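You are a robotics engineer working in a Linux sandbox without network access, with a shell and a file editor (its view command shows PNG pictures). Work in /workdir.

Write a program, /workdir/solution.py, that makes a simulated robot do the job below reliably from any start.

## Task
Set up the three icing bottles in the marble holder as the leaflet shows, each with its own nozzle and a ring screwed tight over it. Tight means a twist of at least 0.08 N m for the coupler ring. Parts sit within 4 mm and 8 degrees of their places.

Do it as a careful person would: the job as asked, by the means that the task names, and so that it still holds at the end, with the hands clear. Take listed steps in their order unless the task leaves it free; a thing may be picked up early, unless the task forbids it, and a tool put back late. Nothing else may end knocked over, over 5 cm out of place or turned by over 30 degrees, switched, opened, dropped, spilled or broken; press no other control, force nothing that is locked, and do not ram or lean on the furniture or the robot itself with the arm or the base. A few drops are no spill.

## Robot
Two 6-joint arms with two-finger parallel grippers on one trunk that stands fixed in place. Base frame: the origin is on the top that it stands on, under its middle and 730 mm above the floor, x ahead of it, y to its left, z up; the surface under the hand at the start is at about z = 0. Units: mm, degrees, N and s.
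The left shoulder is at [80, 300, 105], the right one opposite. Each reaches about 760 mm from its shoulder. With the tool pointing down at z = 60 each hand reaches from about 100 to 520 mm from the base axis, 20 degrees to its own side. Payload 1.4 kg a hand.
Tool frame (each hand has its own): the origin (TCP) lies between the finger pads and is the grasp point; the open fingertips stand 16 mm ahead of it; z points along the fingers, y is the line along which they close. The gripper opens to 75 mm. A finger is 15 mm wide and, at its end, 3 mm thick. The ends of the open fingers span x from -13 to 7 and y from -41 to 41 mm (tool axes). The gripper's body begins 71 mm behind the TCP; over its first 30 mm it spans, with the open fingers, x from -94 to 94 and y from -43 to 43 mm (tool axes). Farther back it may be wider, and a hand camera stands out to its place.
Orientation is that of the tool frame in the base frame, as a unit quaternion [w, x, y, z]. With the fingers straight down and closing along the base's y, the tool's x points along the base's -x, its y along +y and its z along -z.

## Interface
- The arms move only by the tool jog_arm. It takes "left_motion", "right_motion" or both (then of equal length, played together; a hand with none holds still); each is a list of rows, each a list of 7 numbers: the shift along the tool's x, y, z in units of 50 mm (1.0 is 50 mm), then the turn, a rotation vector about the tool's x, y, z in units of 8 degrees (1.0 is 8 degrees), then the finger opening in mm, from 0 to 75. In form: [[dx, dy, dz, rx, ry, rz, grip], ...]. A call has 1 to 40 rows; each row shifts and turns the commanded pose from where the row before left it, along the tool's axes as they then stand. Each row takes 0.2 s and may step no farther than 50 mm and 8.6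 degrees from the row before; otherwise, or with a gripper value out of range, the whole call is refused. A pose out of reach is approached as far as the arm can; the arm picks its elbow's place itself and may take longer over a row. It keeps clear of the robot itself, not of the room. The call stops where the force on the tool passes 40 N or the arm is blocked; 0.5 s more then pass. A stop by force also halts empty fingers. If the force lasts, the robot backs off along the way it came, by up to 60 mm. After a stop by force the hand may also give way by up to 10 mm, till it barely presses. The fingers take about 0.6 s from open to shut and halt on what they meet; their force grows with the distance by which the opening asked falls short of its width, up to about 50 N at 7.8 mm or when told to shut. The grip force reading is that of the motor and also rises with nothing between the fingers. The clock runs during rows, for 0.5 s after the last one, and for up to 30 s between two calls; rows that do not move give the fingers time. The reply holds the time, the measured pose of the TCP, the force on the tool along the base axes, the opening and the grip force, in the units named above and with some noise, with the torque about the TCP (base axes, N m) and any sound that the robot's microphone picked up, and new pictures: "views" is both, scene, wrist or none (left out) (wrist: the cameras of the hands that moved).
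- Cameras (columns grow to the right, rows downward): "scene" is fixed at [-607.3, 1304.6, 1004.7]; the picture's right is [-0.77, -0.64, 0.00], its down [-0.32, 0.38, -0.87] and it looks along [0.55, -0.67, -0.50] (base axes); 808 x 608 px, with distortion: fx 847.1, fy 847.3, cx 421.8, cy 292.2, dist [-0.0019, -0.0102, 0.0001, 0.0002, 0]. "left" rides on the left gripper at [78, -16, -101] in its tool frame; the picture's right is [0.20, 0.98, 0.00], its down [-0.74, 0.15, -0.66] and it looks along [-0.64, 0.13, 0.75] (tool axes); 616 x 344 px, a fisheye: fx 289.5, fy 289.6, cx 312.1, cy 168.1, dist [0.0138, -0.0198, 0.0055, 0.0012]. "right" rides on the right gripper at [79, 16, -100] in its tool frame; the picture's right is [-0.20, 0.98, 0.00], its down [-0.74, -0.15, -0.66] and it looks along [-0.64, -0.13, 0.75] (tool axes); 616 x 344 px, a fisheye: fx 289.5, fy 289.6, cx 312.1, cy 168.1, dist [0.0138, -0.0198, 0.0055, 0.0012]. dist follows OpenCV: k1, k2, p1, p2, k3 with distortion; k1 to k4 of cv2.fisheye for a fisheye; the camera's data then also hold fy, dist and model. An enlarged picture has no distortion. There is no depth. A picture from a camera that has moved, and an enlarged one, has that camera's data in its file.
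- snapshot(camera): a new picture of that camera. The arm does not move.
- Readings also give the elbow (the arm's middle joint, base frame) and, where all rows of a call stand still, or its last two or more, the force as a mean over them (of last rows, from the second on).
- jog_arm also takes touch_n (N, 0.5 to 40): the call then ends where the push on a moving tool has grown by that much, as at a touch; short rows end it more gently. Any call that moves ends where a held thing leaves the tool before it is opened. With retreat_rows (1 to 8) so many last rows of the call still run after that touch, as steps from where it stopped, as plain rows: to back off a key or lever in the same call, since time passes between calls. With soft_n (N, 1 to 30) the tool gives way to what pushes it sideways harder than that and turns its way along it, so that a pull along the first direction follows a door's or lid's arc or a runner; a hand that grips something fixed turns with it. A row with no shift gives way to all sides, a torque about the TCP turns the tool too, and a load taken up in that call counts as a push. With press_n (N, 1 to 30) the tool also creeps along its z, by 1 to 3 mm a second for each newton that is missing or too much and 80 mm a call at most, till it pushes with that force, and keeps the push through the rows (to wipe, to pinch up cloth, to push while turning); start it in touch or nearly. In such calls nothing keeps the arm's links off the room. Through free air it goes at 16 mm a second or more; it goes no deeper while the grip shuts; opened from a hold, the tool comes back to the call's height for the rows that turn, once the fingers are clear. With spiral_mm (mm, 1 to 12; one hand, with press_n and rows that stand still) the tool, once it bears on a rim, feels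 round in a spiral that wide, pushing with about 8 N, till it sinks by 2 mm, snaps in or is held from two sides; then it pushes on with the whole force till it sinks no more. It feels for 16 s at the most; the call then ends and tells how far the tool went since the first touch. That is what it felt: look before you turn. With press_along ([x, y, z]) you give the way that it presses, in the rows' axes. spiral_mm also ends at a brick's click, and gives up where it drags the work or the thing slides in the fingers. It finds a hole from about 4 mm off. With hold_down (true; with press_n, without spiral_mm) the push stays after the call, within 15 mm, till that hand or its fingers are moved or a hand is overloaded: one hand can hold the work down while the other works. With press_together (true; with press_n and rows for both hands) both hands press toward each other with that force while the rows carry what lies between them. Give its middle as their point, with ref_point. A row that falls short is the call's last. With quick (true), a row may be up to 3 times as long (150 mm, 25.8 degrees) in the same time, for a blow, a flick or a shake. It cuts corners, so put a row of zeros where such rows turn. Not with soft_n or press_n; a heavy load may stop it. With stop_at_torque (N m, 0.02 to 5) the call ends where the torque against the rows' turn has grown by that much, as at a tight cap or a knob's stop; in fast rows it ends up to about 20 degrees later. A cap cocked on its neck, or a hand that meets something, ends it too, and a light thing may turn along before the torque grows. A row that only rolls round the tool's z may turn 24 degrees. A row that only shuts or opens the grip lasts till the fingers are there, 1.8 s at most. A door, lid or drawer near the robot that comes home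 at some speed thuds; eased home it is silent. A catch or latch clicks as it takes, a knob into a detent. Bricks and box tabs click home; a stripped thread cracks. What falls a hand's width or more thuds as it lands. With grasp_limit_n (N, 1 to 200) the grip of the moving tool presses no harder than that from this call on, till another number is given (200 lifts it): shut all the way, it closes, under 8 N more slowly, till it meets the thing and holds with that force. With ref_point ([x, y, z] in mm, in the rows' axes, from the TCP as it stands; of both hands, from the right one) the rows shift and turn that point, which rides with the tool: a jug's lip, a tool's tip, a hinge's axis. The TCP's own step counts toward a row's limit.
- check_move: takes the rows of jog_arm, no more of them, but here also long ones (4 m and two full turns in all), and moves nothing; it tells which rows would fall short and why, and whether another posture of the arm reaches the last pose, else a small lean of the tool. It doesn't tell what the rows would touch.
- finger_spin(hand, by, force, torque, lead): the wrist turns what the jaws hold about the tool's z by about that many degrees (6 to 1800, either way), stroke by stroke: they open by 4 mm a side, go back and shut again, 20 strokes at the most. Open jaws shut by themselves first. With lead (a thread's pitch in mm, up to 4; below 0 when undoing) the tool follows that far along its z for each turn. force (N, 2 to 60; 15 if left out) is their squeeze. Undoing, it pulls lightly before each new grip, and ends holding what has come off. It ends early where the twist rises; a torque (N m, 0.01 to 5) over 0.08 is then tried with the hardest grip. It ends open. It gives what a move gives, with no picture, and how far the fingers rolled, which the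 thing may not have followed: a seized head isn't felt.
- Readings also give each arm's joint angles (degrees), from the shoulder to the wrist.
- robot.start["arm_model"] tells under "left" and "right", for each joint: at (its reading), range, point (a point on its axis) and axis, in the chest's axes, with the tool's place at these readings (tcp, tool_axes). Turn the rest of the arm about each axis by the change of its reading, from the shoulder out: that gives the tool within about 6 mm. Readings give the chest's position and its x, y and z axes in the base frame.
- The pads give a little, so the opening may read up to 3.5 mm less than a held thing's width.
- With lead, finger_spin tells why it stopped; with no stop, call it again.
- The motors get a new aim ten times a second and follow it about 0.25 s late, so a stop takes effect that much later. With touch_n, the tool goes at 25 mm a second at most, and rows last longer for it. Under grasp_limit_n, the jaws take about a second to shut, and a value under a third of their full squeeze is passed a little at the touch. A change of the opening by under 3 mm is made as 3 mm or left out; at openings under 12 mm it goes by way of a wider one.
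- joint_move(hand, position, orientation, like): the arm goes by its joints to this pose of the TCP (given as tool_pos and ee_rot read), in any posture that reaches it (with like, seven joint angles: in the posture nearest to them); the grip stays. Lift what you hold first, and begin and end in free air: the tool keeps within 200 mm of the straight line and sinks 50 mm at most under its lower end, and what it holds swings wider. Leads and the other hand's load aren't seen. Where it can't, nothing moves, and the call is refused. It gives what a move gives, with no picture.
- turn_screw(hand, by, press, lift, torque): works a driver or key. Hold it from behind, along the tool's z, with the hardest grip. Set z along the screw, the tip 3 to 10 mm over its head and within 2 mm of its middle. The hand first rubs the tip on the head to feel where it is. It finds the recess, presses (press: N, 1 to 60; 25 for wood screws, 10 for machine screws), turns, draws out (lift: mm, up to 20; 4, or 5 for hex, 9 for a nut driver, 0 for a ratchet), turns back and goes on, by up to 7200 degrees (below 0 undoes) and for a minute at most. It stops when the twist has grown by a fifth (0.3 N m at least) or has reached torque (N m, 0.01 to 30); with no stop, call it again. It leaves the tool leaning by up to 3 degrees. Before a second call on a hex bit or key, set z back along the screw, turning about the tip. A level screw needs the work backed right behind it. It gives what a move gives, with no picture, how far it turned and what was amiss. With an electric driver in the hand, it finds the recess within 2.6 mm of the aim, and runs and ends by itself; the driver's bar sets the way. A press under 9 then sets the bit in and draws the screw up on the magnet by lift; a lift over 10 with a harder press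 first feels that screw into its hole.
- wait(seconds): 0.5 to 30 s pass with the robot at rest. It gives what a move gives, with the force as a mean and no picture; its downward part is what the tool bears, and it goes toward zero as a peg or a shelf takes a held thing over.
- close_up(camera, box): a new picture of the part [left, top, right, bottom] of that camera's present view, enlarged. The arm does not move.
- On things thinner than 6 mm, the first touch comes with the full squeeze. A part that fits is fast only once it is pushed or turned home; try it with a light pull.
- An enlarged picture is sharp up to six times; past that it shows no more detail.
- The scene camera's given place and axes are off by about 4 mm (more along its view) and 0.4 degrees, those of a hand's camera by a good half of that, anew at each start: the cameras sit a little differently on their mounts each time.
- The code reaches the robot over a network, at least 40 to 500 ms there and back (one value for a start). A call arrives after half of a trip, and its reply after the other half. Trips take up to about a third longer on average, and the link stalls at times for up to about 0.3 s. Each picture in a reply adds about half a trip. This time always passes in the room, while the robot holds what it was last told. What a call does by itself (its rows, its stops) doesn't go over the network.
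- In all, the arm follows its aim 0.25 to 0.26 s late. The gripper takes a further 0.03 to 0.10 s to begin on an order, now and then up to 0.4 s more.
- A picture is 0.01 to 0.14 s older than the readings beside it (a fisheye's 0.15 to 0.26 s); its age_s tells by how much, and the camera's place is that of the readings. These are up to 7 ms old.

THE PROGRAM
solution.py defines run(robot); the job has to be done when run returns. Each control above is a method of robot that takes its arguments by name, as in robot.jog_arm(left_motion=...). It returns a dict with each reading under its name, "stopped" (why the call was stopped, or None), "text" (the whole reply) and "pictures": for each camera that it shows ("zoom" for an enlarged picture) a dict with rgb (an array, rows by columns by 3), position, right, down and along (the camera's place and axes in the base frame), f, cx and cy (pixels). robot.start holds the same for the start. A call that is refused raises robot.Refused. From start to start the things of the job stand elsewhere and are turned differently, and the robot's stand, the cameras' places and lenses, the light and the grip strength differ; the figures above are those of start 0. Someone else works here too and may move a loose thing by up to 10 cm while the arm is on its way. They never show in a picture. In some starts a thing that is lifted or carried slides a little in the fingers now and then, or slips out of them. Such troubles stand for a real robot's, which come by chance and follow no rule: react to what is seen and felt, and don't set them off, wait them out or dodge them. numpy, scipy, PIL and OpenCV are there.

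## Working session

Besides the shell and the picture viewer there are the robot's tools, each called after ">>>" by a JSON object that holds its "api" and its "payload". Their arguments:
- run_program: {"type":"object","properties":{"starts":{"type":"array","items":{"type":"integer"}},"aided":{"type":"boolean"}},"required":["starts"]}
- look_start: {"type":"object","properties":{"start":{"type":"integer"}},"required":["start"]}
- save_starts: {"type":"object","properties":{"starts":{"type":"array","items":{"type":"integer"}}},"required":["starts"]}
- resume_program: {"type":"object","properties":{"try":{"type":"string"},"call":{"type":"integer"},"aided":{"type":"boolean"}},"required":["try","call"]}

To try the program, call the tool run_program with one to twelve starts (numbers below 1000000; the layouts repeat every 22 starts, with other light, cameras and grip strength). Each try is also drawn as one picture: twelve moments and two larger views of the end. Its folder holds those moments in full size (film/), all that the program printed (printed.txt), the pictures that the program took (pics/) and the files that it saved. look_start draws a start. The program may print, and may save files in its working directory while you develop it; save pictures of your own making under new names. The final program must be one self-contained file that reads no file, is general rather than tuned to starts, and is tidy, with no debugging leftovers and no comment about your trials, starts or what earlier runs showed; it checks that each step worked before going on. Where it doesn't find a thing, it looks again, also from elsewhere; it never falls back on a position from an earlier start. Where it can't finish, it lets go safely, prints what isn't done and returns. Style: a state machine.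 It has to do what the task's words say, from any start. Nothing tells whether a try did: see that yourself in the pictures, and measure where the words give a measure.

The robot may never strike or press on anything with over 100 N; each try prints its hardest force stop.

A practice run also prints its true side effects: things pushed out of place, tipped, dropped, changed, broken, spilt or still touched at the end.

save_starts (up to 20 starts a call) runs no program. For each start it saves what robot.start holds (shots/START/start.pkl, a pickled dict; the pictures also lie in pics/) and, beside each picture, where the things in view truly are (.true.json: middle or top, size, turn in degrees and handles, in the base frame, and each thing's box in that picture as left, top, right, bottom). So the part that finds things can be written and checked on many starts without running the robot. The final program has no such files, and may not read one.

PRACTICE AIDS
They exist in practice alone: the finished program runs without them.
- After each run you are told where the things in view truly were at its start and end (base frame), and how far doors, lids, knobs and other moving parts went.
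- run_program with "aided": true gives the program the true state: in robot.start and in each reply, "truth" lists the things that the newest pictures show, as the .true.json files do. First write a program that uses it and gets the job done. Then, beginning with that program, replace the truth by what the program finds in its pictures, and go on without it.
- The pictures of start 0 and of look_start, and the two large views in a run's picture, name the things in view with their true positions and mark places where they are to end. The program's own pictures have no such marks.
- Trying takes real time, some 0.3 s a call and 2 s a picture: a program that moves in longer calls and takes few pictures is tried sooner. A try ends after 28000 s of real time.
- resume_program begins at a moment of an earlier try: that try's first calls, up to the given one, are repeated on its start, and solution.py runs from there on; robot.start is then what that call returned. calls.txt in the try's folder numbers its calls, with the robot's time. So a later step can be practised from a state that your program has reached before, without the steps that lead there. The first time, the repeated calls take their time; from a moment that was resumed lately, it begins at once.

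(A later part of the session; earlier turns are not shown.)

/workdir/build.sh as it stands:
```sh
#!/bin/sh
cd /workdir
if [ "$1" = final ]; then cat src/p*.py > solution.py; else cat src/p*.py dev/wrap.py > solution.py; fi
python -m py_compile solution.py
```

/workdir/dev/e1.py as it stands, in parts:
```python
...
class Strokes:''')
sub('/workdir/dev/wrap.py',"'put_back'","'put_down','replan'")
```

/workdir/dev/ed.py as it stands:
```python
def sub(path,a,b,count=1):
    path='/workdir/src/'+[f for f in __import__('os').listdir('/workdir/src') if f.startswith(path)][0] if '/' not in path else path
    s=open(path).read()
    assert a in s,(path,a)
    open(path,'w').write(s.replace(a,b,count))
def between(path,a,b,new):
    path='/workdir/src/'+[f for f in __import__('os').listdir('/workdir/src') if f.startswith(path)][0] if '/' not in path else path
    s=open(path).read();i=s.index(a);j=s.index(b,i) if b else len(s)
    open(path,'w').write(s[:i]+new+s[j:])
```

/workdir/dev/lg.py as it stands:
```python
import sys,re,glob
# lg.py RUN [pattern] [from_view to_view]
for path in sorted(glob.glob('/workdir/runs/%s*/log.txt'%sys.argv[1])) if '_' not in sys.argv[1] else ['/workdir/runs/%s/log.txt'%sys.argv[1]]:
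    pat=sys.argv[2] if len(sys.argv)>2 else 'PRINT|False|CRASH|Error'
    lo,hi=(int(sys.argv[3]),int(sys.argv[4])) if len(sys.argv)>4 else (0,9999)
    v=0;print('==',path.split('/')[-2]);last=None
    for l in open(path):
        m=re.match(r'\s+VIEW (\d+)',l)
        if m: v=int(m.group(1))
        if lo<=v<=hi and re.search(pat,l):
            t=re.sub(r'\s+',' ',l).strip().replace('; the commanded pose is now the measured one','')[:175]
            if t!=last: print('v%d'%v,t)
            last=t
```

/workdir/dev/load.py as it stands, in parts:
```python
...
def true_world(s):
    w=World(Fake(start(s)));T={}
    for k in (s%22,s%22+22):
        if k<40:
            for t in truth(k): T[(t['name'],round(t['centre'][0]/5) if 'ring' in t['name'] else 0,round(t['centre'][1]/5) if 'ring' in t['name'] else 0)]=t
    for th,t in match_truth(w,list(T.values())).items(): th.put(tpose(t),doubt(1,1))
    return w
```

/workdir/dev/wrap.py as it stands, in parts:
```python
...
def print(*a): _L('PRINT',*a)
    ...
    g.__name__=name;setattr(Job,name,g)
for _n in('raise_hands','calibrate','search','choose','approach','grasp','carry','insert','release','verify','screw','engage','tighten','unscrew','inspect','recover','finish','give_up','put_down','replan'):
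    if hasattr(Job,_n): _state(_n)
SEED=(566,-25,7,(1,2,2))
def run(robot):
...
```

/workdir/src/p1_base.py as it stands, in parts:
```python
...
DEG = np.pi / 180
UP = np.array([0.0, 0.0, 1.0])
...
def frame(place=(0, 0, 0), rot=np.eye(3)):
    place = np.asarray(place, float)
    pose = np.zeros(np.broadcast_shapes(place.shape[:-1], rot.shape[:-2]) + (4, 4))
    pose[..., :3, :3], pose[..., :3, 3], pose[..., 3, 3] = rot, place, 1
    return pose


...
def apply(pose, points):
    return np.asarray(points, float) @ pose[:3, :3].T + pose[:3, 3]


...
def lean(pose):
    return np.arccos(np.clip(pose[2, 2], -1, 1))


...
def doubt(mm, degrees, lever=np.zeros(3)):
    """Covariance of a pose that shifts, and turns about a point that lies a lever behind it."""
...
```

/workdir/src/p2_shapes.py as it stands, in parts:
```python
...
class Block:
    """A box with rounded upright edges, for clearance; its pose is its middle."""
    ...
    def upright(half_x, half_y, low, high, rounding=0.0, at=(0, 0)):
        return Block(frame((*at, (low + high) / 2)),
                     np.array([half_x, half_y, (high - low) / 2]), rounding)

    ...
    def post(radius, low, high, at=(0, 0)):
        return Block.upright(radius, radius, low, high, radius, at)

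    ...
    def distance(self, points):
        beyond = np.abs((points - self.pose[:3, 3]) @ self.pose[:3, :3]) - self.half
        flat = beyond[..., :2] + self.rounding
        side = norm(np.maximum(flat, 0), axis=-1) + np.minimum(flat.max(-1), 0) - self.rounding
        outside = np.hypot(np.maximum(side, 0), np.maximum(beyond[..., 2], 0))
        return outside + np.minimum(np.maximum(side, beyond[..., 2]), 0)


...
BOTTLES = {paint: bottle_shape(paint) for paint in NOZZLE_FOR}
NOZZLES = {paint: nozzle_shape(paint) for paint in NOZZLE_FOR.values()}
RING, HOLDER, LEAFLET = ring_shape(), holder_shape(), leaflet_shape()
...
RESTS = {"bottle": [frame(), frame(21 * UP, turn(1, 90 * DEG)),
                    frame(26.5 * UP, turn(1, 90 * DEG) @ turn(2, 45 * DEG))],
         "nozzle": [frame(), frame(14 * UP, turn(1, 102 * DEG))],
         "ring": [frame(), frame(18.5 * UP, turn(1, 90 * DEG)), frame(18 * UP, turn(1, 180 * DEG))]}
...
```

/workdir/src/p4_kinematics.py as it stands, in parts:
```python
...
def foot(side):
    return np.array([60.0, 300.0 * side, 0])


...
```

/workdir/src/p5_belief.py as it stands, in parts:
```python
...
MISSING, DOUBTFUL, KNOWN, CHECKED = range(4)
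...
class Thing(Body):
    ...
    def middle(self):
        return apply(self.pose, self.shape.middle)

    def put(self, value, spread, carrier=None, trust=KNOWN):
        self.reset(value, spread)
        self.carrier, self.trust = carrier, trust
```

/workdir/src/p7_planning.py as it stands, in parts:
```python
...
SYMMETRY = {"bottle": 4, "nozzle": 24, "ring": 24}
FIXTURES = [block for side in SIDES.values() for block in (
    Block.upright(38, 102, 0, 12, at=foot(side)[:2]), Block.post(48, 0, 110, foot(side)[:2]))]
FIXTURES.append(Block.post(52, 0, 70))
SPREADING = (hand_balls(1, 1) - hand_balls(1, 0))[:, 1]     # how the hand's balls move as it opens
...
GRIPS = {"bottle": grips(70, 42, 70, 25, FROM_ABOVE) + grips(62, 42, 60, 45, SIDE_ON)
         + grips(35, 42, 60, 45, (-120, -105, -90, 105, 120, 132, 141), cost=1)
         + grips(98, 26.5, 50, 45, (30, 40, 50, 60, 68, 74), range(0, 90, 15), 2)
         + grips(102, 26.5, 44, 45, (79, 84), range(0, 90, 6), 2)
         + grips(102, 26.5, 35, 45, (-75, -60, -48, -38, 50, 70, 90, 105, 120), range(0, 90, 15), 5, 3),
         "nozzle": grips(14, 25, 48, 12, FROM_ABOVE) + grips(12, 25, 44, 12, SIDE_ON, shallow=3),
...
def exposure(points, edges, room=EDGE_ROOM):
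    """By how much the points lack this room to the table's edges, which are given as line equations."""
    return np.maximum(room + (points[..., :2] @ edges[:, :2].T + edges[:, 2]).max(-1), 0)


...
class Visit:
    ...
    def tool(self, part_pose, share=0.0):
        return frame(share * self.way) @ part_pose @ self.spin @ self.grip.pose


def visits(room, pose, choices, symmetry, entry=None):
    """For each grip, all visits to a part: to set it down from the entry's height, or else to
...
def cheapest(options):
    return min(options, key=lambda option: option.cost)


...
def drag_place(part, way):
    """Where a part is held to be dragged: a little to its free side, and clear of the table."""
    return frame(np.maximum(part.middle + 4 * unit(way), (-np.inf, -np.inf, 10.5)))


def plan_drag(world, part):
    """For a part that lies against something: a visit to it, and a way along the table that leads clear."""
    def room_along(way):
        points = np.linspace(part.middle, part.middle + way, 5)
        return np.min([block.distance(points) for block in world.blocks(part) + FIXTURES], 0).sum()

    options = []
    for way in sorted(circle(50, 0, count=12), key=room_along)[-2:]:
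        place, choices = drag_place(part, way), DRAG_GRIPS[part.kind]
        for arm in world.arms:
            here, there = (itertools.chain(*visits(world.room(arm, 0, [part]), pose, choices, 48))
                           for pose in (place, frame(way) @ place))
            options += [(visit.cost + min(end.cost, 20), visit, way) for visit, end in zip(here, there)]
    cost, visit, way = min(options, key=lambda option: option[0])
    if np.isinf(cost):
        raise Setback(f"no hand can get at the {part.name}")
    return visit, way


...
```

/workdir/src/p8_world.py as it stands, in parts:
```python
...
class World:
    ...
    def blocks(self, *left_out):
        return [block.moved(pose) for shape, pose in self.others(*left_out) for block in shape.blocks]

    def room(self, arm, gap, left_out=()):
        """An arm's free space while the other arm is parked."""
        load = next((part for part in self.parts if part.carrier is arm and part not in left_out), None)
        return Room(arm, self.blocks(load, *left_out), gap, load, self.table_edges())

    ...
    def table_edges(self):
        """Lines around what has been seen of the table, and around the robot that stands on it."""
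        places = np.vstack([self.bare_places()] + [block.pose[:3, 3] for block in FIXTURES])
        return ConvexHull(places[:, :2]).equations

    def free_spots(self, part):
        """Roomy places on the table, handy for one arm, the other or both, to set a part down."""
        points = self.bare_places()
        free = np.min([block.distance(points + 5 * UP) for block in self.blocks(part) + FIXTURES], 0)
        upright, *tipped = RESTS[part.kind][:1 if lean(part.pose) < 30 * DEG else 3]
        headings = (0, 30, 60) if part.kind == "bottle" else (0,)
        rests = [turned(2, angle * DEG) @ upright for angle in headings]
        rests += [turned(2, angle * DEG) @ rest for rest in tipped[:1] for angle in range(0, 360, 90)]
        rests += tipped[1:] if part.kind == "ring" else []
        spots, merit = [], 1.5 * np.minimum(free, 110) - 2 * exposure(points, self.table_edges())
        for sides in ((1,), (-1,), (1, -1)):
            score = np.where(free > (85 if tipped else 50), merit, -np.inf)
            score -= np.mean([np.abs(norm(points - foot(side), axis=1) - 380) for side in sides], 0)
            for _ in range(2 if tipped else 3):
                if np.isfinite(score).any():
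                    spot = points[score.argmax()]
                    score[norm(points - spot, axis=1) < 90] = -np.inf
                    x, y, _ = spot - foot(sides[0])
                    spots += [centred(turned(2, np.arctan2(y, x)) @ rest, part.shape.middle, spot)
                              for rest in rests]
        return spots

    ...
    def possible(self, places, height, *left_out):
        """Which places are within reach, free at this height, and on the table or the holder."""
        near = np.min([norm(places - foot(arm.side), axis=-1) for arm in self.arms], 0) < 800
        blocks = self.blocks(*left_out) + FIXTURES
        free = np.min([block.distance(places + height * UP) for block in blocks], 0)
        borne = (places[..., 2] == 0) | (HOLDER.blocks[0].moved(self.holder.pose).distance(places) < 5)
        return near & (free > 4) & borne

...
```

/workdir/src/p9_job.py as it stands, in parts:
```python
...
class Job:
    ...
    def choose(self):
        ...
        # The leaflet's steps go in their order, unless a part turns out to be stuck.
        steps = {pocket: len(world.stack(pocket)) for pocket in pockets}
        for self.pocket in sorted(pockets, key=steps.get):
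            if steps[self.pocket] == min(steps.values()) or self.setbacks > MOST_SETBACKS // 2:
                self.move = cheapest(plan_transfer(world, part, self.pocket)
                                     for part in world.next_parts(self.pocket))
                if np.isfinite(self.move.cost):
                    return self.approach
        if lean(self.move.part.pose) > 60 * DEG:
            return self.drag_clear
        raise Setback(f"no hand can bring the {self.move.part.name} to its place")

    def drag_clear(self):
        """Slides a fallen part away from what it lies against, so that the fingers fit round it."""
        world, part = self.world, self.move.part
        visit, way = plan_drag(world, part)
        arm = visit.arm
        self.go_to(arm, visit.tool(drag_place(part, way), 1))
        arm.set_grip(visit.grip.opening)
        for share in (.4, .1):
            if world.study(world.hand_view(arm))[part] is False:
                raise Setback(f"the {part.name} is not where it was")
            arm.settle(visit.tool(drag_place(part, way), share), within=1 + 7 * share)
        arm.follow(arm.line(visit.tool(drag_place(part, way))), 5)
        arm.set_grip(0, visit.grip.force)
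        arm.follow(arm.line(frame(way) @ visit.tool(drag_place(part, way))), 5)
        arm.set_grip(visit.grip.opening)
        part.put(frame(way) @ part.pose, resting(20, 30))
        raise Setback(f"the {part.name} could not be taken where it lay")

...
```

View /workdir/out/a.png

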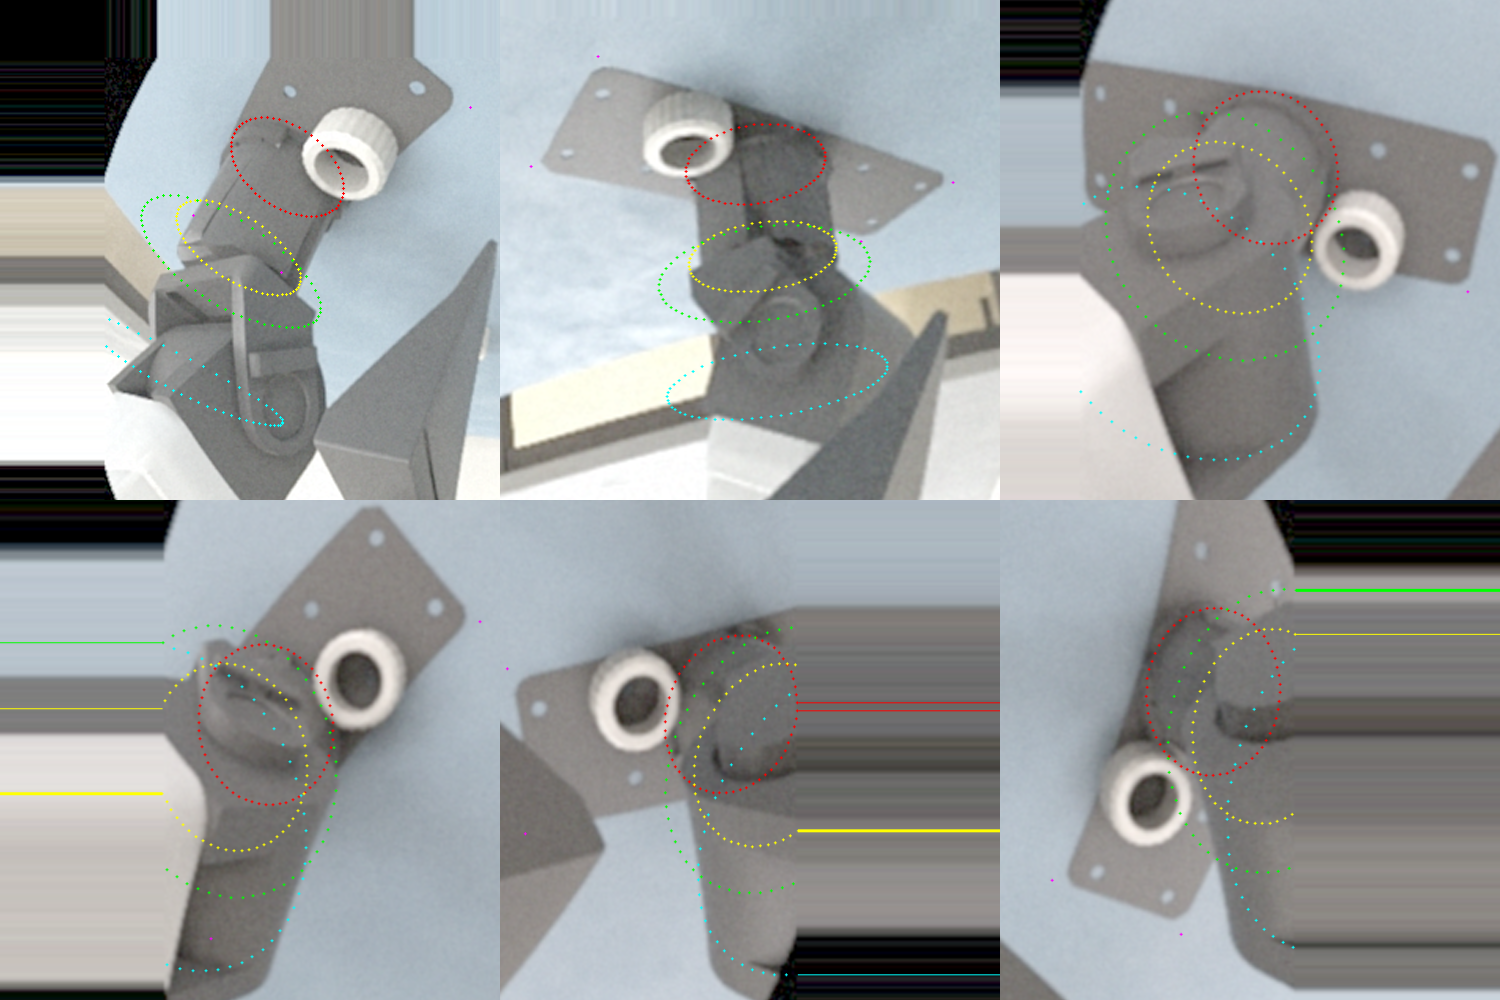

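```bash
cd /workdir/dev && export OMP_NUM_THREADS=1 && nproc && python - <<'EOF'
from ed import *
sub('p7','''    Block.upright(38, 102, 0, 12, at=foot(side)[:2]), Block.post(48, 0, 110, foot(side)[:2]))]
''','''    Block.upright(38, 102, 0, 1, at=foot(side)[:2]), Block.post(35, 0, 50, foot(side)[:2]),
    Block.post(48, 50, 110, foot(side)[:2]))]
''')
EOF
cat > fm.py <<'EOF'
from load import *
from multiprocessing import Pool
def job(a):
    name,x,y=a
    w=true_world(17)
    part=next(p for p in w.parts if p.name==name)
    for t in w.things: t.trust=MISSING
    part.put(frame((x,y,0)),doubt(1,1))
    r={'ring':18,'nozzle':13,'bottle':22}[part.kind]
    if min(b.distance(np.array([x,y,20.])) for b in FIXTURES if b.half[2]>5)<r-2: return '  #'
    c=min(v.cost for arm in w.arms for o in visits(w.room(arm,0,[part]),part.pose,GRIPS[part.kind],SYMMETRY[part.kind]) for v in o)
    if np.isfinite(c): return '%3d'%min(c,99)
    if part.kind!='bottle':
        try: plan_drag(w,part); return '  d'
        except Setback: pass
    return '  X'
xs=range(180,-81,-20);ys=range(20,-441,-20)
with Pool(4) as P:
    for name in sys.argv[1:]:
        R=P.map(job,[(name,x,y) for x in xs for y in ys])
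        print(name);print('    '+''.join('%3d'%(abs(y)//10) for y in ys))
        for i,x in enumerate(xs): print('%4d'%x+''.join(R[i*len(ys):(i+1)*len(ys)]))
EOF
time python fm.py ring 'gold nozzle'
```

```text
1
ring
      2  0  2  4  6  8 10 12 14 16 18 20 22 24 26 28 30 32 34 36 38 40 42 44
 180  0  0  0  0  0  0  0  0  0  0  0  0  0  0  0  1  1  0  0  0  0  0  0  0
 160  0  0  0  0  0  0  0  0  0  0  0  0  0  0  1  2  3  2  1  1  0  0  0  0
 140  0  0  0  0  0  0  0  0  0  0  0  0  0  0  1  6  d 23  6  2  2  1  0  0
 120  0  0  0  0  0  0  0  0  0  0  0  0  2  5  7  d  d  X  X  9  5  1  1  0
 100  0  1  0  0  0  0  0  0  0  0  0  1  6  7  d  #  #  #  X  X 21  4  3  0
  80  1  2  1  0  0  0  0  0  0  0  1  3  7  d  #  #  #  #  #  X 19  5  3  0
  60  #  #  #  6  0  0  0  0  0  0  2  5  7 29  #  #  #  #  #  X  d  5  5  0
  40  #  #  #  #  5  1  0  0  0  0  3  5  8  d  #  #  #  #  #  X 23  5  4  1
  20  #  #  #  #  #  9  0  0  0  0  3  4 21  X  X  #  #  #  X  d  6  1  1  0
   0  #  #  #  #  #  1  0  0  0  0  1  2  5  9  X  X  X  X  X  d  8  1  0  0
 -20  #  #  #  #  #  3  0  0  0  0  0  1  2  2  d  X  X  X  X  9  2  0  0  0
 -40  #  #  #  #  d  3  1  0  0  0  0  0  1  1  5  X  X  X  8  1  1  0  0  0
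 -60  #  #  #  d 15  2  1  0  0  0  0  0  1  2  3  d  d  d  3  2  1  0  0  0
 -80  d  d  d 18  5  2  0  0  0  0  0  1  1  1  2  4  6  4  2  1  1  0  0  0
gold nozzle
      2  0  2  4  6  8 10 12 14 16 18 20 22 24 26 28 30 32 34 36 38 40 42 44
 180  0  0  0  0  0  0  0  0  0  0  0  0  0  0  0  1  1  0  0  0  0  0  0  0
 160  0  0  0  0  0  0  0  0  0  0  0  0  0  0  1  2  3  2  1  1  0  0  0  0
 140  0  0  0  0  0  0  0  0  0  0  0  0  0  0  2  7  d 23  6  2  1  1  0  0
 120  0  0  0  0  0  0  0  0  0  0  0  1  2  4  6  d  d  X  d  9  5  1  1  0
 100  0  1  0  0  0  0  0  0  0  0  0  1  6  7  d  #  #  #  X  X 20  4  3  0
  80  1  2  1  0  0  0  0  0  0  0  1  5  7  d  #  #  #  #  #  X 19  5  3  0
  60  d  #  d  7  0  0  0  0  0  0  2  5  7  d  #  #  #  #  #  X  d  5  4  0
  40  #  #  #  #  7  1  0  0  0  0  3  5  8  d  #  #  #  #  #  X 23  5  5  0
  20  #  #  #  #  d 11  0  0  0  0  3  4 20  X  X  #  #  #  X  X  6  2  1  0
   0  #  #  #  #  #  1  1  0  0  0  1  2  5  9  X  X  X  X  X  d  7  1  0  0
 -20  #  #  #  #  d  4  0  0  0  0  0  1  1  2  d  X  X  X  X  7  2  0  0  0
 -40  #  #  #  #  d  3  1  0  0  0  0  0  1  1  5  X  X  X  8  1  1  0  0  0
 -60  d  #  d  d 10  2  1  0  0  0  0  0  1  2  3  d  d  d  3  2  1  0  0  0
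 -80  d  d  d 17  5  2  0  0  0  0  0  1  1  1  2  4  6  4  2  1  1  0  0  0
real	1m29.530s
user	2m42.621s
sys	0m5.457s
```

```bash
cd /workdir/dev && export OMP_NUM_THREADS=1 && grep -n "FIXTURES" ../src/*.py | cut -c1-170 && python - <<'EOF'
from ed import *
sub('p8','''    def room(self, arm, gap, left_out=()):
''','''    def space_at(self, points, *left_out):
        """How far the points are from the nearest thing or fixed part of the robot."""
        return np.min([block.distance(points) for block in self.blocks(*left_out) + FIXTURES], 0)

    def room(self, arm, gap, left_out=()):
''')
sub('p8','''        free = np.min([block.distance(points + 5 * UP) for block in self.blocks(part) + FIXTURES], 0)
''','''        free = self.space_at(points + 5 * UP, part)
''')
sub('p8','''        blocks = self.blocks(*left_out) + FIXTURES
        free = np.min([block.distance(places + height * UP) for block in blocks], 0)
''','''        free = self.space_at(places + height * UP, *left_out)
''')
sub('p7','''        return np.min([block.distance(points) for block in world.blocks(part) + FIXTURES], 0).sum()
''','''        return (world.space_at(points, part) - 3 * exposure(points, world.table_edges(), 80)).sum()
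''')
sub('p7','''def plan_drag(world, part):
    """For a part that lies against something: a visit to it, and a way along the table that leads clear."""
''','''def hemmed_in(world, part):
    """Whether a part lies low on the table, close to something."""
    return part.middle[2] < 35 and world.space_at(part.middle, part) < 70 + part.shape.radius


def plan_drag(world, part):
    """For a part that is hemmed in: a visit to it, and a way along the table that leads clear."""
''')
sub('p9','''        if lean(self.move.part.pose) > 60 * DEG:
            return self.drag_clear
''','''        if hemmed_in(world, self.move.part):
            return self.drag_clear
''')
sub('p9','''"""Slides a fallen part away from what it lies against, so that the fingers fit round it."""''','''"""Slides a part away from what it lies against, so that the fingers fit round it."""''')
sub('/workdir/dev/wrap.py','SEED=(566,-25,7,(1,2,2))','SEED=(357,174,-6,(2,3,3))')
sub('/workdir/dev/wrap.py',"'put_down','replan')","'put_down','replan','drag_clear')")
EOF
cd .. && ./build.sh && cd dev && python - <<'EOF'
from load import *
print({k:(s.radius,s.middle) for k,s in (('b',BOTTLES['pink']),('n',NOZZLES['gold']),('r',RING))})
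for k,s in (('bottle',BOTTLES['pink']),('nozzle',NOZZLES['gold']),('ring',RING)): print(k,[apply(r,s.middle)[2].round(1) for r in RESTS[k]])
w=true_world(17)
part=next(p for p in w.parts if p.name=='ring')
for t in w.things: t.trust=MISSING
for x,y in ((78,-251),(80,-254),(76,-248)):
    part.put(frame((x,y,0)),doubt(1,1))
    v=cheapest(v for arm in w.arms for o in visits(w.room(arm,0,[part]),part.pose,GRIPS[part.kind],24) for v in o)
    print(v.cost,v.arm.name,v.tool(part.pose)[:3,2], hemmed_in(w,part))
    v,way=plan_drag(w,part);print(' drag',v.cost,v.arm.name,way,v.tool(drag_place(part,way))[:3,1:].T)
EOF
```

```text
../src/p7_planning.py:10:FIXTURES = [block for side in SIDES.values() for block in (
../src/p7_planning.py:13:FIXTURES.append(Block.post(52, 0, 70))
../src/p7_planning.py:67:        self.arm, self.blocks, self.load, self.table_edges = arm, blocks + FIXTURES, load, table_edges
../src/p7_planning.py:249:        return np.min([block.distance(points) for block in world.blocks(part) + FIXTURES], 0).sum()
../src/p8_world.py:113:        places = np.vstack([self.bare_places()] + [block.pose[:3, 3] for block in FIXTURES])
../src/p8_world.py:119:        free = np.min([block.distance(points + 5 * UP) for block in self.blocks(part) + FIXTURES], 0)
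../src/p8_world.py:268:        blocks = self.blocks(*left_out) + FIXTURES
{'b': (np.float64(61.57482443316939), array([ 0., -0., 56.])), 'n': (np.float64(24.911041728518704), array([ 0.,  0., 21.])), 'r': (np.float64(20.753072061745463), array([0., 0., 9.]))}
bottle [np.float64(56.0), np.float64(21.0), np.float64(26.5)]
nozzle [np.float64(21.0), np.float64(9.6)]
ring [np.float64(9.0), np.float64(18.5), np.float64(9.0)]
inf left [-0.5   0.   -0.87] True
 drag 19.97339313155417 left [-25.   43.3   0. ] [[   0.93   -0.35    0.14]
 [  -0.19   -0.74   -0.64]
 [  81.34 -234.96   20.95]]
inf left [-0.5   0.   -0.87] True
 drag 20.409245484064495 left [-25.   43.3   0. ] [[   0.93   -0.35    0.14]
 [  -0.19   -0.74   -0.64]
 [  83.34 -237.96   20.95]]
inf left [-0.5   0.   -0.87] True
 drag 19.826640168627534 left [-25.   43.3   0. ] [[   0.93   -0.35    0.14]
 [  -0.19   -0.74   -0.64]
 [  79.34 -231.96   20.95]]
```

```bash
cd /workdir/dev && python - <<'EOF'
from ed import *
sub('p7','''    """Whether a part lies low on the table, close to something."""
    return part.middle[2] < 35 and''','''    """Whether a part lies low and close to something."""
    return part.middle[2] < 50 and''')
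EOF
cd .. && ./build.sh
```

```text
(no output)
```

>>> {"api": "resume_program", "payload": {"try": "035_start127", "call": 796, "aided": true}}

```text
start 127: the program ran to its end; ended at 2760 s after 209 calls; force stops 0; side effects: none; picture: runs/036_start127/film.png
truly, at the start (base frame, mm): marble bottle holder middle [357.0, 174.0, 19.0], turned -6.0 degrees; pink icing bottle middle [519.0, 267.0, 56.0], turned 6.0 degrees; silver star nozzle middle [272.0, -49.0, 21.0], turned 100.0 degrees; yellow icing bottle middle [670.0, 201.0, 56.0], turned -107.0 degrees; black round nozzle middle [21.0, -117.0, 21.0], turned -48.0 degrees; green icing bottle middle [653.0, 419.0, 56.0], turned -132.0 degrees; gold fluted nozzle middle [171.0, -93.0, 21.0], turned -10.0 degrees; coupler ring middle [213.0, -343.0, 9.0], turned 106.0 degrees; coupler ring middle [334.0, -85.0, 9.0], turned 152.0 degrees; coupler ring middle [154.0, -191.0, 9.0], turned -108.0 degrees; leaflet middle [583.0, -97.0, 133.0], turned -132.0 degrees
truly, at the end (base frame, mm): marble bottle holder middle [357.0, 174.0, 19.0], turned -6.0 degrees; pink icing bottle middle [267.0, 188.0, 66.0], turned -7.0 degrees; silver star nozzle middle [266.0, 187.0, 133.0], turned 129.0 degrees; yellow icing bottle middle [357.0, 178.0, 66.0], turned -100.0 degrees; black round nozzle middle [357.0, 178.0, 133.0], turned 49.0 degrees; green icing bottle middle [446.0, 168.0, 66.0], turned 170.0 degrees; gold fluted nozzle middle [446.0, 168.0, 133.0], turned 36.0 degrees; coupler ring middle [357.0, 178.0, 109.0], turned 169.0 degrees; coupler ring middle [446.0, 168.0, 109.0], turned -175.0 degrees; coupler ring middle [78.0, -251.0, 9.0], turned -97.0 degrees
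tight 2 setbacks 16
```

```bash
cd /workdir/dev && python lg.py 036 'PRINT|CRASH|Error|STATE|FOUND' | cut -c1-200 | head -50; grep -n -m1 -A32 "STATE drag_clear" ../runs/036_start127/log.txt | cut -c1-260
```

```text
== 036_start127
v2 STATE search call 6 cpu 2
v2 STATE calibrate call 6 cpu 2
v4 FOUND leaflet m0.91 s0.64 [581. -88.3 0. ] [-2. 8.8 -3.5] y0 lean 0/0
v8 STATE search call 19 cpu 12
v21 FOUND ring m0.86 s1.00 [ 72.3 -253.4 -0. ] [-5.8 -2.4 -0. ] y0 lean 1/0
v22 STATE choose call 43 cpu 49
v22 STATE engage call 43 cpu 49
v24 STATE tighten call 53 cpu 51
v25 STATE choose call 66 cpu 51
v25 STATE engage call 66 cpu 51
v27 STATE tighten call 73 cpu 53
v28 STATE choose call 86 cpu 53
v28 STATE drag_clear call 86 cpu 53
v30 PRINT Setback in drag_clear: the ring could not be taken where it lay
v30 STATE recover call 104 cpu 57
v30 STATE search call 107 cpu 57
v34 FOUND ring m0.86 s1.00 [ 69.6 -252.4 -0. ] [-8.5 -1.5 -0. ] y0 lean 1/0
v40 FOUND ring m0.86 s1.00 [ 69.5 -252.4 -0. ] [-8.6 -1.5 -0. ] y0 lean 1/0
v43 STATE choose call 134 cpu 75
v43 STATE drag_clear call 134 cpu 75
v45 PRINT Setback in drag_clear: the ring could not be taken where it lay
v45 STATE recover call 167 cpu 78
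v45 STATE search call 170 cpu 78
v46 STATE choose call 174 cpu 80
v46 STATE drag_clear call 174 cpu 80
v48 PRINT Setback in drag_clear: the left arm does not reach its place
v48 STATE recover call 192 cpu 84
v48 PRINT Setback in recover: the left arm does not reach its place
v48 STATE recover call 193 cpu 84
v48 PRINT Setback in recover: the left arm does not reach its place
v48 STATE recover call 194 cpu 84
v48 PRINT Setback in recover: the left arm does not reach its place
v48 STATE recover call 195 cpu 84
v48 PRINT Setback in recover: the left arm does not reach its place
v48 STATE recover call 196 cpu 84
v48 PRINT Setback in recover: the left arm does not reach its place
v48 STATE recover call 197 cpu 84
v48 PRINT Setback in recover: the left arm does not reach its place
v48 STATE recover call 198 cpu 84
v48 PRINT Setback in recover: the left arm does not reach its place
v48 STATE recover call 199 cpu 84
v48 PRINT Setback in recover: the left arm does not reach its place
v48 STATE recover call 200 cpu 84
v48 PRINT Setback in recover: the left arm does not reach its place
v48 STATE recover call 201 cpu 84
v48 PRINT Setback in recover: the left arm does not reach its place
v48 STATE recover call 202 cpu 84
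v48 PRINT Setback in recover: the left arm does not reach its place
v48 STATE recover call 203 cpu 84
259:STATE drag_clear call 86 cpu 53 
260-   #87 2525s l 19rows [103.3, -150.4, 116.0] F [0.1, 0.4, 0.1] Tz 0.01 gap 52.5 
261-   #88 2526s l 4rows [103.3, -150.4, 116.0] F [0.0, 0.4, 0.5] Tz 0.02 gap 58.5 
262-   #89 2527s l 1rows [103.3, -150.4, 116.1] F [1.0, 0.3, -0.2] Tz 0.0 gap 58.5 
263-  VIEW 29 call 89 left
264-    OBS ring T True m0.98 s1.00 p0.75 z1.5 d265 [-8.7 -1.2  0.2] y0 lean 1/0
265-   #90 2529s l 9rows [93.6, -189.2, 77.4] F [0.1, 1.7, 0.6] Tz -0.02 gap 58.5 
266-   #91 2530s l 4rows [93.3, -189.9, 78.1] F [0.6, 0.7, 0.4] Tz -0.07 gap 58.5 
267-   #92 2532s l 4rows [93.0, -190.6, 78.6] F [0.1, 2.7, 2.0] Tz -0.11 gap 58.5 
268-   #93 2533s l 4rows [93.1, -190.9, 78.5] F [1.4, 2.8, 3.3] Tz -0.1 gap 58.5 
269-   #94 2535s l 4rows [92.4, -191.3, 78.3] F [2.0, 3.0, 4.8] Tz -0.14 gap 58.5 
270-   #95 2535s l 1rows [92.4, -191.3, 78.1] F [0.9, 4.1, 4.8] Tz -0.11 gap 58.5 
271-  VIEW 30 call 95 left
272-    OBS ring T True m0.98 s1.00 p0.78 z1.6 d212 [-9.2 -1.1  0.6] y0 lean 1/0
273-   #96 2537s l 7rows [91.7, -191.3, 78.2] F [2.0, 7.9, 3.2] Tz -0.21 gap 58.5 
274-   #97 2538s l 7rows [80.3, -200.7, 85.8] F [0.0, -0.6, -0.3] Tz 0.01 gap 58.5 
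275-   #98 2540s l 6rows [79.7, -207.8, 88.8] F [0.3, -2.6, -0.5] Tz 0.02 gap 58.5 
276-   #99 2542s l 6rows [84.4, -213.4, 90.3] F [1.2, -1.8, 0.3] Tz -0.01 gap 58.5 
277-   #100 2544s l 6rows [81.5, -217.5, 89.0] F [0.2, -2.6, -0.2] Tz -0.02 gap 58.5 
278-   #101 2546s l 16rows [79.5, -228.9, 109.7] F [-0.9, -0.3, 0.5] Tz -0.01 gap 58.5 
279-   #102 2551s l 4rows [79.5, -229.6, 108.1] F [-0.2, 1.1, 0.5] Tz -0.04 gap 0.0 
280-   #103 2556s l 23rows [127.1, -201.5, 97.6] F [-0.9, 0.9, -1.0] Tz -0.03 gap 0.0 
281-   #104 2558s l 4rows [126.7, -202.5, 99.0] F [0.9, 0.6, -0.9] Tz -0.05 gap 58.0 
282-PRINT Setback in drag_clear: the ring could not be taken where it lay
283-STATE recover call 104 cpu 57 
284-   #105 2559s l 3rows [126.7, -202.6, 99.1] F [-0.4, -0.2, -0.3] Tz -0.04 gap 58.0 
285-   #106 2562s l 9rows [128.0, -192.3, 240.4] F [1.0, 0.4, 0.1] Tz -0.01 gap 58.0 
286-   #107 2563s r 3rows [231.6, -397.8, 307.0] F [0.1, -0.1, 0.1] Tz 0.0 gap 75.0 
287-STATE search call 107 cpu 57 
288-   #108 2568s l 19rows [231.4, -194.6, 286.6] F [1.8, -1.8, 1.2] Tz -0.03 gap 58.0 
289-   #109 2568s l 1rows [231.4, -194.6, 286.6] F [1.7, -1.2, 0.6] Tz -0.04 gap 58.0 
290-  VIEW 31 call 109 left
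291-    OBS leaflet T None m0.94 s0.20 p1.00 z0.7 d529 [-5.6 -3.6 -3.5] y-1 lean 0/0
```

```bash
cd /workdir/dev && grep -n -A45 "STATE drag_clear call 134" ../runs/036_start127/log.txt | grep -E "#|PRINT" | cut -c1-200; grep -n -A28 "STATE drag_clear call 174" ../runs/036_start127/log.txt | grep -E "#|PRINT" | cut -c1-200; tail -12 ../runs/036_start127/log.txt | cut -c1-200; cat ../src/p6_arm.py
```

```text
354-   #135 2622s r 14rows [232.3, -399.3, 300.6] F [-0.5, 0.0, -1.0] Tz 0.01 gap 75.0 
355-   #136 2625s l 37rows [-46.7, 8.7, 369.4] F [0.2, -0.7, 0.8] Tz 0.04 gap 58.0 
356-   #137 2626s l 4rows [-46.8, 8.7, 369.2] F [0.3, 0.1, 0.7] Tz 0.02 gap 58.0 
357-   #138 2627s l 1rows [-46.8, 8.7, 369.2] F [1.6, 0.0, 1.8] Tz 0.02 gap 58.0 
359-   #139 2628s l 40rows [-46.8, 10.5, 367.9] F [-0.2, -0.8, 2.1] Tz 0.03 gap 58.0 
360-   #140 2629s l 8rows [-46.8, 10.5, 367.9] F [0.6, -1.0, 2.0] Tz 0.0 gap 58.0 
361-   #141 2630s l 40rows [-46.8, 10.5, 367.8] F [0.4, -0.7, 1.4] Tz 0.03 gap 58.0 
362-   #142 2630s l 8rows [-46.8, 10.5, 367.8] F [1.1, -0.7, 1.8] Tz -0.01 gap 58.0 
363-   #143 2631s l 40rows [-47.9, 17.9, 365.2] F [0.4, -1.2, 1.5] Tz 0.05 gap 58.0 
364-   #144 2632s l 8rows [-48.0, 17.9, 365.1] F [1.0, -0.6, 1.2] Tz 0.01 gap 58.0 
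365-   #145 2633s l 40rows [-48.5, 21.4, 363.4] F [0.3, -0.3, 0.0] Tz 0.05 gap 58.0 
366-   #146 2634s l 9rows [-48.5, 21.4, 363.4] F [1.4, -0.1, 0.1] Tz 0.04 gap 58.0 
367-   #147 2635s l 40rows [-53.5, 134.8, 330.7] F [1.4, -0.6, -0.6] Tz -0.02 gap 58.0 
368-   #148 2638s l 10rows [-72.1, 86.2, 333.3] F [-1.2, -0.1, 0.8] Tz 0.01 gap 58.0 
369-   #149 2638s l 1rows [-72.1, 86.1, 333.2] F [-0.5, 0.4, 0.8] Tz -0.04 gap 58.0 
371-   #150 2640s l 40rows [-40.8, 134.0, 306.2] F [-0.2, -0.3, 1.2] Tz 0.01 gap 58.0 
372-   #151 2642s l 20rows [-45.1, 45.6, 299.7] F [-0.1, 0.1, 0.4] Tz -0.02 gap 58.0 
373-   #152 2644s l 40rows [-31.3, 132.2, 271.7] F [0.4, 0.0, 0.5] Tz 0.0 gap 58.0 
374-   #153 2647s l 18rows [-38.6, 48.1, 266.4] F [0.8, 0.6, -0.5] Tz -0.01 gap 58.0 
375-   #154 2649s l 40rows [-17.5, 131.6, 246.3] F [-0.4, -0.7, 0.8] Tz -0.06 gap 58.0 
376-   #155 2652s l 14rows [-27.1, 53.4, 245.7] F [0.3, -0.4, -0.4] Tz -0.02 gap 58.0 
377-   #156 2654s l 40rows [-0.9, 130.4, 223.6] F [0.2, -0.3, -0.7] Tz -0.04 gap 58.0 
378-   #157 2657s l 14rows [-11.3, 53.6, 223.8] F [-0.4, -0.2, 0.7] Tz 0.0 gap 58.0 
379-   #158 2658s l 40rows [11.7, 129.5, 202.4] F [0.1, 1.0, 1.7] Tz 0.04 gap 58.0 
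380-   #159 2662s l 13rows [2.6, 63.4, 203.7] F [-0.8, -0.1, 0.8] Tz 0.02 gap 58.0 
381-   #160 2663s l 40rows [23.4, 130.8, 181.6] F [0.4, -0.3, 1.0] Tz -0.04 gap 58.0 
382-   #161 2671s l 40rows [51.4, -1.0, 156.2] F [-0.1, 0.9, -1.5] Tz 0.03 gap 58.0 
383-   #162 2672s l 30rows [51.4, -1.0, 156.3] F [-0.1, 1.0, 0.3] Tz 0.0 gap 58.0 
384-   #163 2676s l 4rows [50.8, -2.5, 156.8] F [-0.5, -1.0, 0.3] Tz 0.02 gap 0.0 
385-   #164 2678s l 40rows [32.8, 131.2, 169.7] F [1.3, 0.1, -0.6] Tz -0.07 gap 0.0 
386-   #165 2686s l 40rows [44.4, 5.6, 158.5] F [-0.9, 0.5, -0.5] Tz 0.06 gap 0.0 
387-   #166 2689s l 16rows [50.6, -10.4, 156.3] F [-0.1, 0.8, -1.3] Tz -0.04 gap 0.0 
388-   #167 2690s l 4rows [54.3, 4.4, 141.4] F [4.5, 13.1, 1.3] Tz -1.18 gap 57.0 
389-PRINT Setback in drag_clear: the ring could not be taken where it lay
391-   #168 2692s l 3rows [54.3, 4.4, 141.4] F [3.4, 13.4, 1.5] Tz -1.2 gap 57.0 
392-   #169 2693s l 16rows [23.3, 133.9, 156.6] F [0.7, -1.3, -1.2] Tz 0.0 gap 57.8 
393-   #170 2695s r 3rows [232.0, -399.6, 301.8] F [-0.3, 0.0, -0.4] Tz 0.01 gap 75.0 
395-   #171 2696s l 40rows [23.0, 133.9, 156.3] F [0.1, -0.8, -1.0] Tz -0.03 gap 57.8 
396-   #172 2698s l 9rows [-35.0, 109.2, 257.0] F [-0.9, 0.7, 0.8] Tz 0.02 gap 57.8 
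397-   #173 2704s r 25rows [228.3, -160.1, 233.9] F [0.5, 0.2, -0.6] Tz -0.02 gap 75.0 
398-   #174 2705s r 1rows [228.3, -160.1, 233.9] F [-0.5, 0.3, -0.3] Tz -0.01 gap 75.0 
408-   #175 2714s r 25rows [230.1, -398.9, 306.6] F [-0.1, -0.5, -1.3] Tz -0.01 gap 75.0 
409-   #176 2716s l 40rows [37.4, 135.3, 153.6] F [0.2, 0.8, 1.7] Tz -0.01 gap 57.8 
410-   #177 2717s l 5rows [50.5, 62.2, 125.3] F [-0.5, 1.0, -0.4] Tz 0.03 gap 57.8 
411-   #178 2719s l 4rows [50.2, 62.2, 125.2] F [0.6, 0.1, 0.3] Tz 0.01 gap 57.8 
412-   #179 2720s l 1rows [50.2, 62.2, 125.1] F [-0.2, -0.5, -0.1] Tz 0.0 gap 57.8 
414-   #180 2721s l 40rows [53.3, 83.8, 123.8] F [0.0, -0.8, -0.9] Tz 0.01 gap 57.8 
415-   #181 2724s l 16rows [37.4, 27.2, 99.3] F [0.4, 0.0, -1.3] Tz -0.04 gap 57.8 
416-   #182 2725s l 40rows [46.2, 106.3, 111.5] F [0.4, -1.3, -1.9] Tz -0.07 gap 57.8 
417-   #183 2727s l 8rows [31.4, 88.6, 103.4] F [-0.5, -0.6, -0.2] Tz -0.02 gap 57.8 
418-   #184 2728s l 40rows [36.5, 106.8, 102.3] F [-0.2, -0.3, 0.3] Tz 0.01 gap 57.8 
419-   #185 2731s l 14rows [28.2, 53.0, 84.8] F [0.6, 0.4, -0.9] Tz 0.02 gap 57.8 
420-   #186 2732s l 40rows [40.0, 104.4, 87.7] F [0.1, -0.8, 0.5] Tz -0.02 gap 57.8 
421-   #187 2733s l 3rows [38.0, 103.2, 84.7] F [0.1, 0.2, 0.3] Tz 0.03 gap 57.8 
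422-   #188 2734s l 40rows [38.0, 103.2, 84.6] F [0.1, 0.3, 0.5] Tz -0.02 gap 57.8 
423-   #189 2736s l 12rows [28.8, 62.9, 68.3] F [0.3, 0.6, -1.0] Tz -0.04 gap 57.8 
424-   #190 2737s l 1rows [28.7, 62.9, 68.4] F [0.5, -0.1, -1.3] Tz -0.01 gap 57.8 
427-   #191 2739s l 40rows [39.0, 102.5, 67.8] F [0.1, -0.1, -0.6] Tz -0.03 gap 57.8 
428-   #192 2740s l 3rows [35.3, 99.1, 62.7] F [-1.2, -0.4, 0.0] Tz 0.03 gap 57.8 
429-PRINT Setback in drag_clear: the left arm does not reach its place
431-   #193 2741s l 3rows [35.3, 99.2, 62.7] F [-1.3, -0.5, 0.4] Tz 0.01 gap 57.8 
432-PRINT Setback in recover: the left arm does not reach its place
434-   #194 2742s l 3rows [35.3, 99.2, 62.6] F [-0.7, -0.1, 0.2] Tz -0.01 gap 57.8 
435-PRINT Setback in recover: the left arm does not reach its place
STATE recover call 203 cpu 84 
   #204 2754s l 3rows [35.4, 99.5, 62.4] F [-0.8, -1.0, 0.3] Tz -0.03 gap 57.8 
PRINT Setback in recover: the left arm does not reach its place
STATE recover call 204 cpu 84 
   #205 2755s l 3rows [35.5, 99.5, 62.3] F [-1.7, -0.7, 0.7] Tz 0.02 gap 57.8 
PRINT Setback in recover: the left arm does not reach its place
STATE give_up call 205 cpu 84 
STATE finish call 205 cpu 84 
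   #206 2756s l 40rows [35.5, 99.5, 62.3] F [-1.3, -0.4, 0.3] Tz -0.01 gap 57.8 
   #207 2760s l 19rows [62.3, 140.1, 552.3] F [0.3, -0.2, -0.4] Tz 0.03 gap 57.8 
PRINT Not done, pink: its ring is not on
END tight 2 setbacks 16 cpu 84 [(array([-1. , -0.3,  0.3, -0. ,  0.3,  2.3]), array([1.5, 1.5, 1.5, 0.8, 1.5, 1.5])), (array([-1.1,  0.7,  0.4,  2.3,  0.8,  2.4]), array([0.1, 0.6, 0.3, 0.3, 0.6, 0.4]
# ---------------------------------------------------------------------------------- arms

class Setback(Exception):
    """A step did not go as it should."""


class Arm:
    """One arm.  Its joints and poses are the true ones: the readings, corrected by sight."""

    def __init__(self, robot, name, belief):
        self.robot, self.name, self.side = robot, name, SIDES[name]
        self.zero = Unknown(belief, np.zeros(6), np.diag(np.repeat([1.2, 2.2], 3) * DEG)**2)
        self.play = Unknown(belief, np.zeros(6), np.zeros((6, 6)))
        self.camera = Body(belief, camera_mount(self.side), doubt(2, .3), self)
        self.read(robot.start)
        self.aim, self.grip, self.last_look = self.reading, WIDE_OPEN, self.reading
        self.viewpoints = deque(maxlen=8)
        # Friction holds each joint back by its drag; its aim is also off by a steady bias.
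        self.drag, self.bias = np.array([.2, .55, .4, .3, .35, .3]) * DEG, np.zeros(6)

    def read(self, reply):
        self.reply = reply
        rot = Rotation.from_quat(np.roll(self.sensed("ee_rot"), -1)).as_matrix()
        steady = solve_joints(self.side, frame(self.sensed("tool_pos"), rot))
        noisy = joints_of(self.side, self.sensed("joint angles"))
        self.reading = steady if (np.abs(steady - noisy) < 2 * DEG).all() else noisy

    def sensed(self, what):
        return self.reply[f"{self.name}_{what}"]

    @property
    def gap(self):
        return self.sensed("finger_gap")

    @property
    def error(self):
        return self.zero.value + self.play.value

    @property
    def joints(self):
        return self.reading + self.error

    @property
    def pose(self):
        return tool_pose(self.side, self.joints)

    def levers(self, point):
        """How a frame that rides on the tool at the point moves with each number of the belief."""
        rows = np.zeros((6, len(self.zero.belief.spread)))
        rows[:, self.zero.slot] = rows[:, self.play.slot] = np.transpose(
            [np.r_[np.cross(link[:3, k], point - link[:3, 3]), link[:3, k]]
             for link, k in zip(link_poses(self.side, self.joints), JOINT_AXES)])
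        return rows

    def forget_play(self):
        """What sag and backlash did at the last look holds less the farther the arm has gone."""
        keep = .9 * np.exp(-norm(self.reading - self.last_look) / (60 * DEG))
        self.play.reset(keep * self.play.value, np.eye(6) * (1 - keep**2) * (.3 * DEG)**2, keep)
        self.last_look = self.reading

    def solve(self, poses, pivots, most, step=4 * DEG):
        """Joints for tool poses, and how far the hand has to lean out about the pivots for them."""
        joints, leans = np.full((len(poses), 6), np.nan), np.full(len(poses), np.inf)
        axes = unit(np.cross(pivots - foot(self.side), UP))
        for angle in np.arange(0, most + 1e-6, step):
            todo = np.flatnonzero(np.isinf(leans))
            if not len(todo):
                break
            rot = Rotation.from_rotvec(axes[todo] * angle).as_matrix()
            tried = solve_joints(self.side, frame(pivots[todo], rot) @ frame(-pivots[todo]) @ poses[todo])
            fits = ((tried - self.error > JOINTS_LOW) & (tried - self.error < JOINTS_HIGH)).all(1)
            joints[todo[fits]], leans[todo[fits]] = tried[fits], angle
        return joints, leans

    def jog(self, aims, **options):
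        """Sends the motors through these aims, one row each.  Returns why it stopped, if it did."""
        for first in range(0, len(aims), 40):
            part = aims[first:first + 40]
            poses = tool_pose(self.side, np.vstack([self.aim, part]))
            steps = inv(poses[:-1]) @ poses[1:]
            spins = Rotation.from_matrix(steps[:, :3, :3]).as_rotvec()
            rows = np.c_[steps[:, :3, 3] / 50, spins / (8 * DEG), np.full(len(part), self.grip)]
            self.read(self.robot.jog_arm(**{f"{self.name}_motion": rows.tolist()}, **options))
            if self.reply["stopped"]:
                self.aim = self.reading
                return self.reply["stopped"]
            self.aim = part[-1]
        return None

    def paced(self, path, pace):
        """Points along a path of joints, at most the pace (mm) and a like turn apart."""
        fine = np.vstack([np.linspace(a, b, 20) for a, b in zip(path, path[1:])])
        poses = tool_pose(self.side, fine)
        steps = inv(poses[:-1]) @ poses[1:]
        spins = Rotation.from_matrix(steps[:, :3, :3]).magnitude()
        rows = np.r_[0, np.cumsum(np.maximum(norm(steps[:, :3, 3], axis=1), 260 * spins))] / pace
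        ticks = np.linspace(0, rows[-1], int(rows[-1]) + 2)[1:]
        return np.transpose([np.interp(ticks, rows, angles) for angles in fine.T])

    def follow(self, path, pace, **options):
        """Goes through the joint positions, aiming ahead of each joint by its drag."""
        points = self.paced(np.vstack([self.joints, path]), pace) - self.error
        lead, aims = np.clip(self.aim - self.bias - self.reading, -self.drag, self.drag), [self.aim]
        for before, point in zip(np.vstack([self.reading, points]), points):
            lead = np.clip(lead + 10 * (point - before), -self.drag, self.drag)
            aims.extend(self.paced([aims[-1], point + self.bias + lead], 38))
        stopped = self.jog(aims[1:] + [aims[-1], points[-1] + self.bias], **options)
        self.lead, self.short = lead, points[-1] - self.reading
        return stopped

    def travel(self, path, pace=32):
        """Follows a path through free air, and learns the friction from where it ends."""
        stopped = self.follow(path, pace)
        if stopped:
            raise Setback(f"the {self.name} arm was stopped: {stopped}")
        short = np.clip(self.short, -DEG, DEG)
        self.bias = self.bias + .45 * short
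        self.drag = np.clip(self.drag + .15 * short * self.lead / self.drag, .1 * DEG, 1.5 * DEG)

    def line(self, target, pivot=PINCH):
        """Joint positions that take a point of the tool straight to where it is at the target."""
        start = self.pose @ frame(pivot)
        step = offset(target @ frame(pivot), start)
        poses = np.array([nudged(start, step * share) for share in np.linspace(0, 1, 7)[1:]])
        joints, leans = self.solve(poses @ frame(-pivot), poses[:, :3, 3], 35 * DEG, .5 * DEG)
        if np.isinf(leans).any():
            raise Setback(f"the {self.name} arm does not reach its place")
        return joints

    def settle(self, target, pivot=PINCH, within=1.2):
        """Goes straight to the target and corrects until the pivot is within so many mm."""
        self.travel(self.line(target, pivot), 12)
        for _ in range(4):
            miss = apply(self.pose, pivot) - apply(target, pivot)
            if norm(miss * (1, 1, .6)) < within:
                break
            self.travel(self.line(frame(.25 * miss) @ target, pivot), 12)

    def set_grip(self, opening, force=200):
        self.grip = opening
        self.jog([self.aim] * 4, grasp_limit_n=force)
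```

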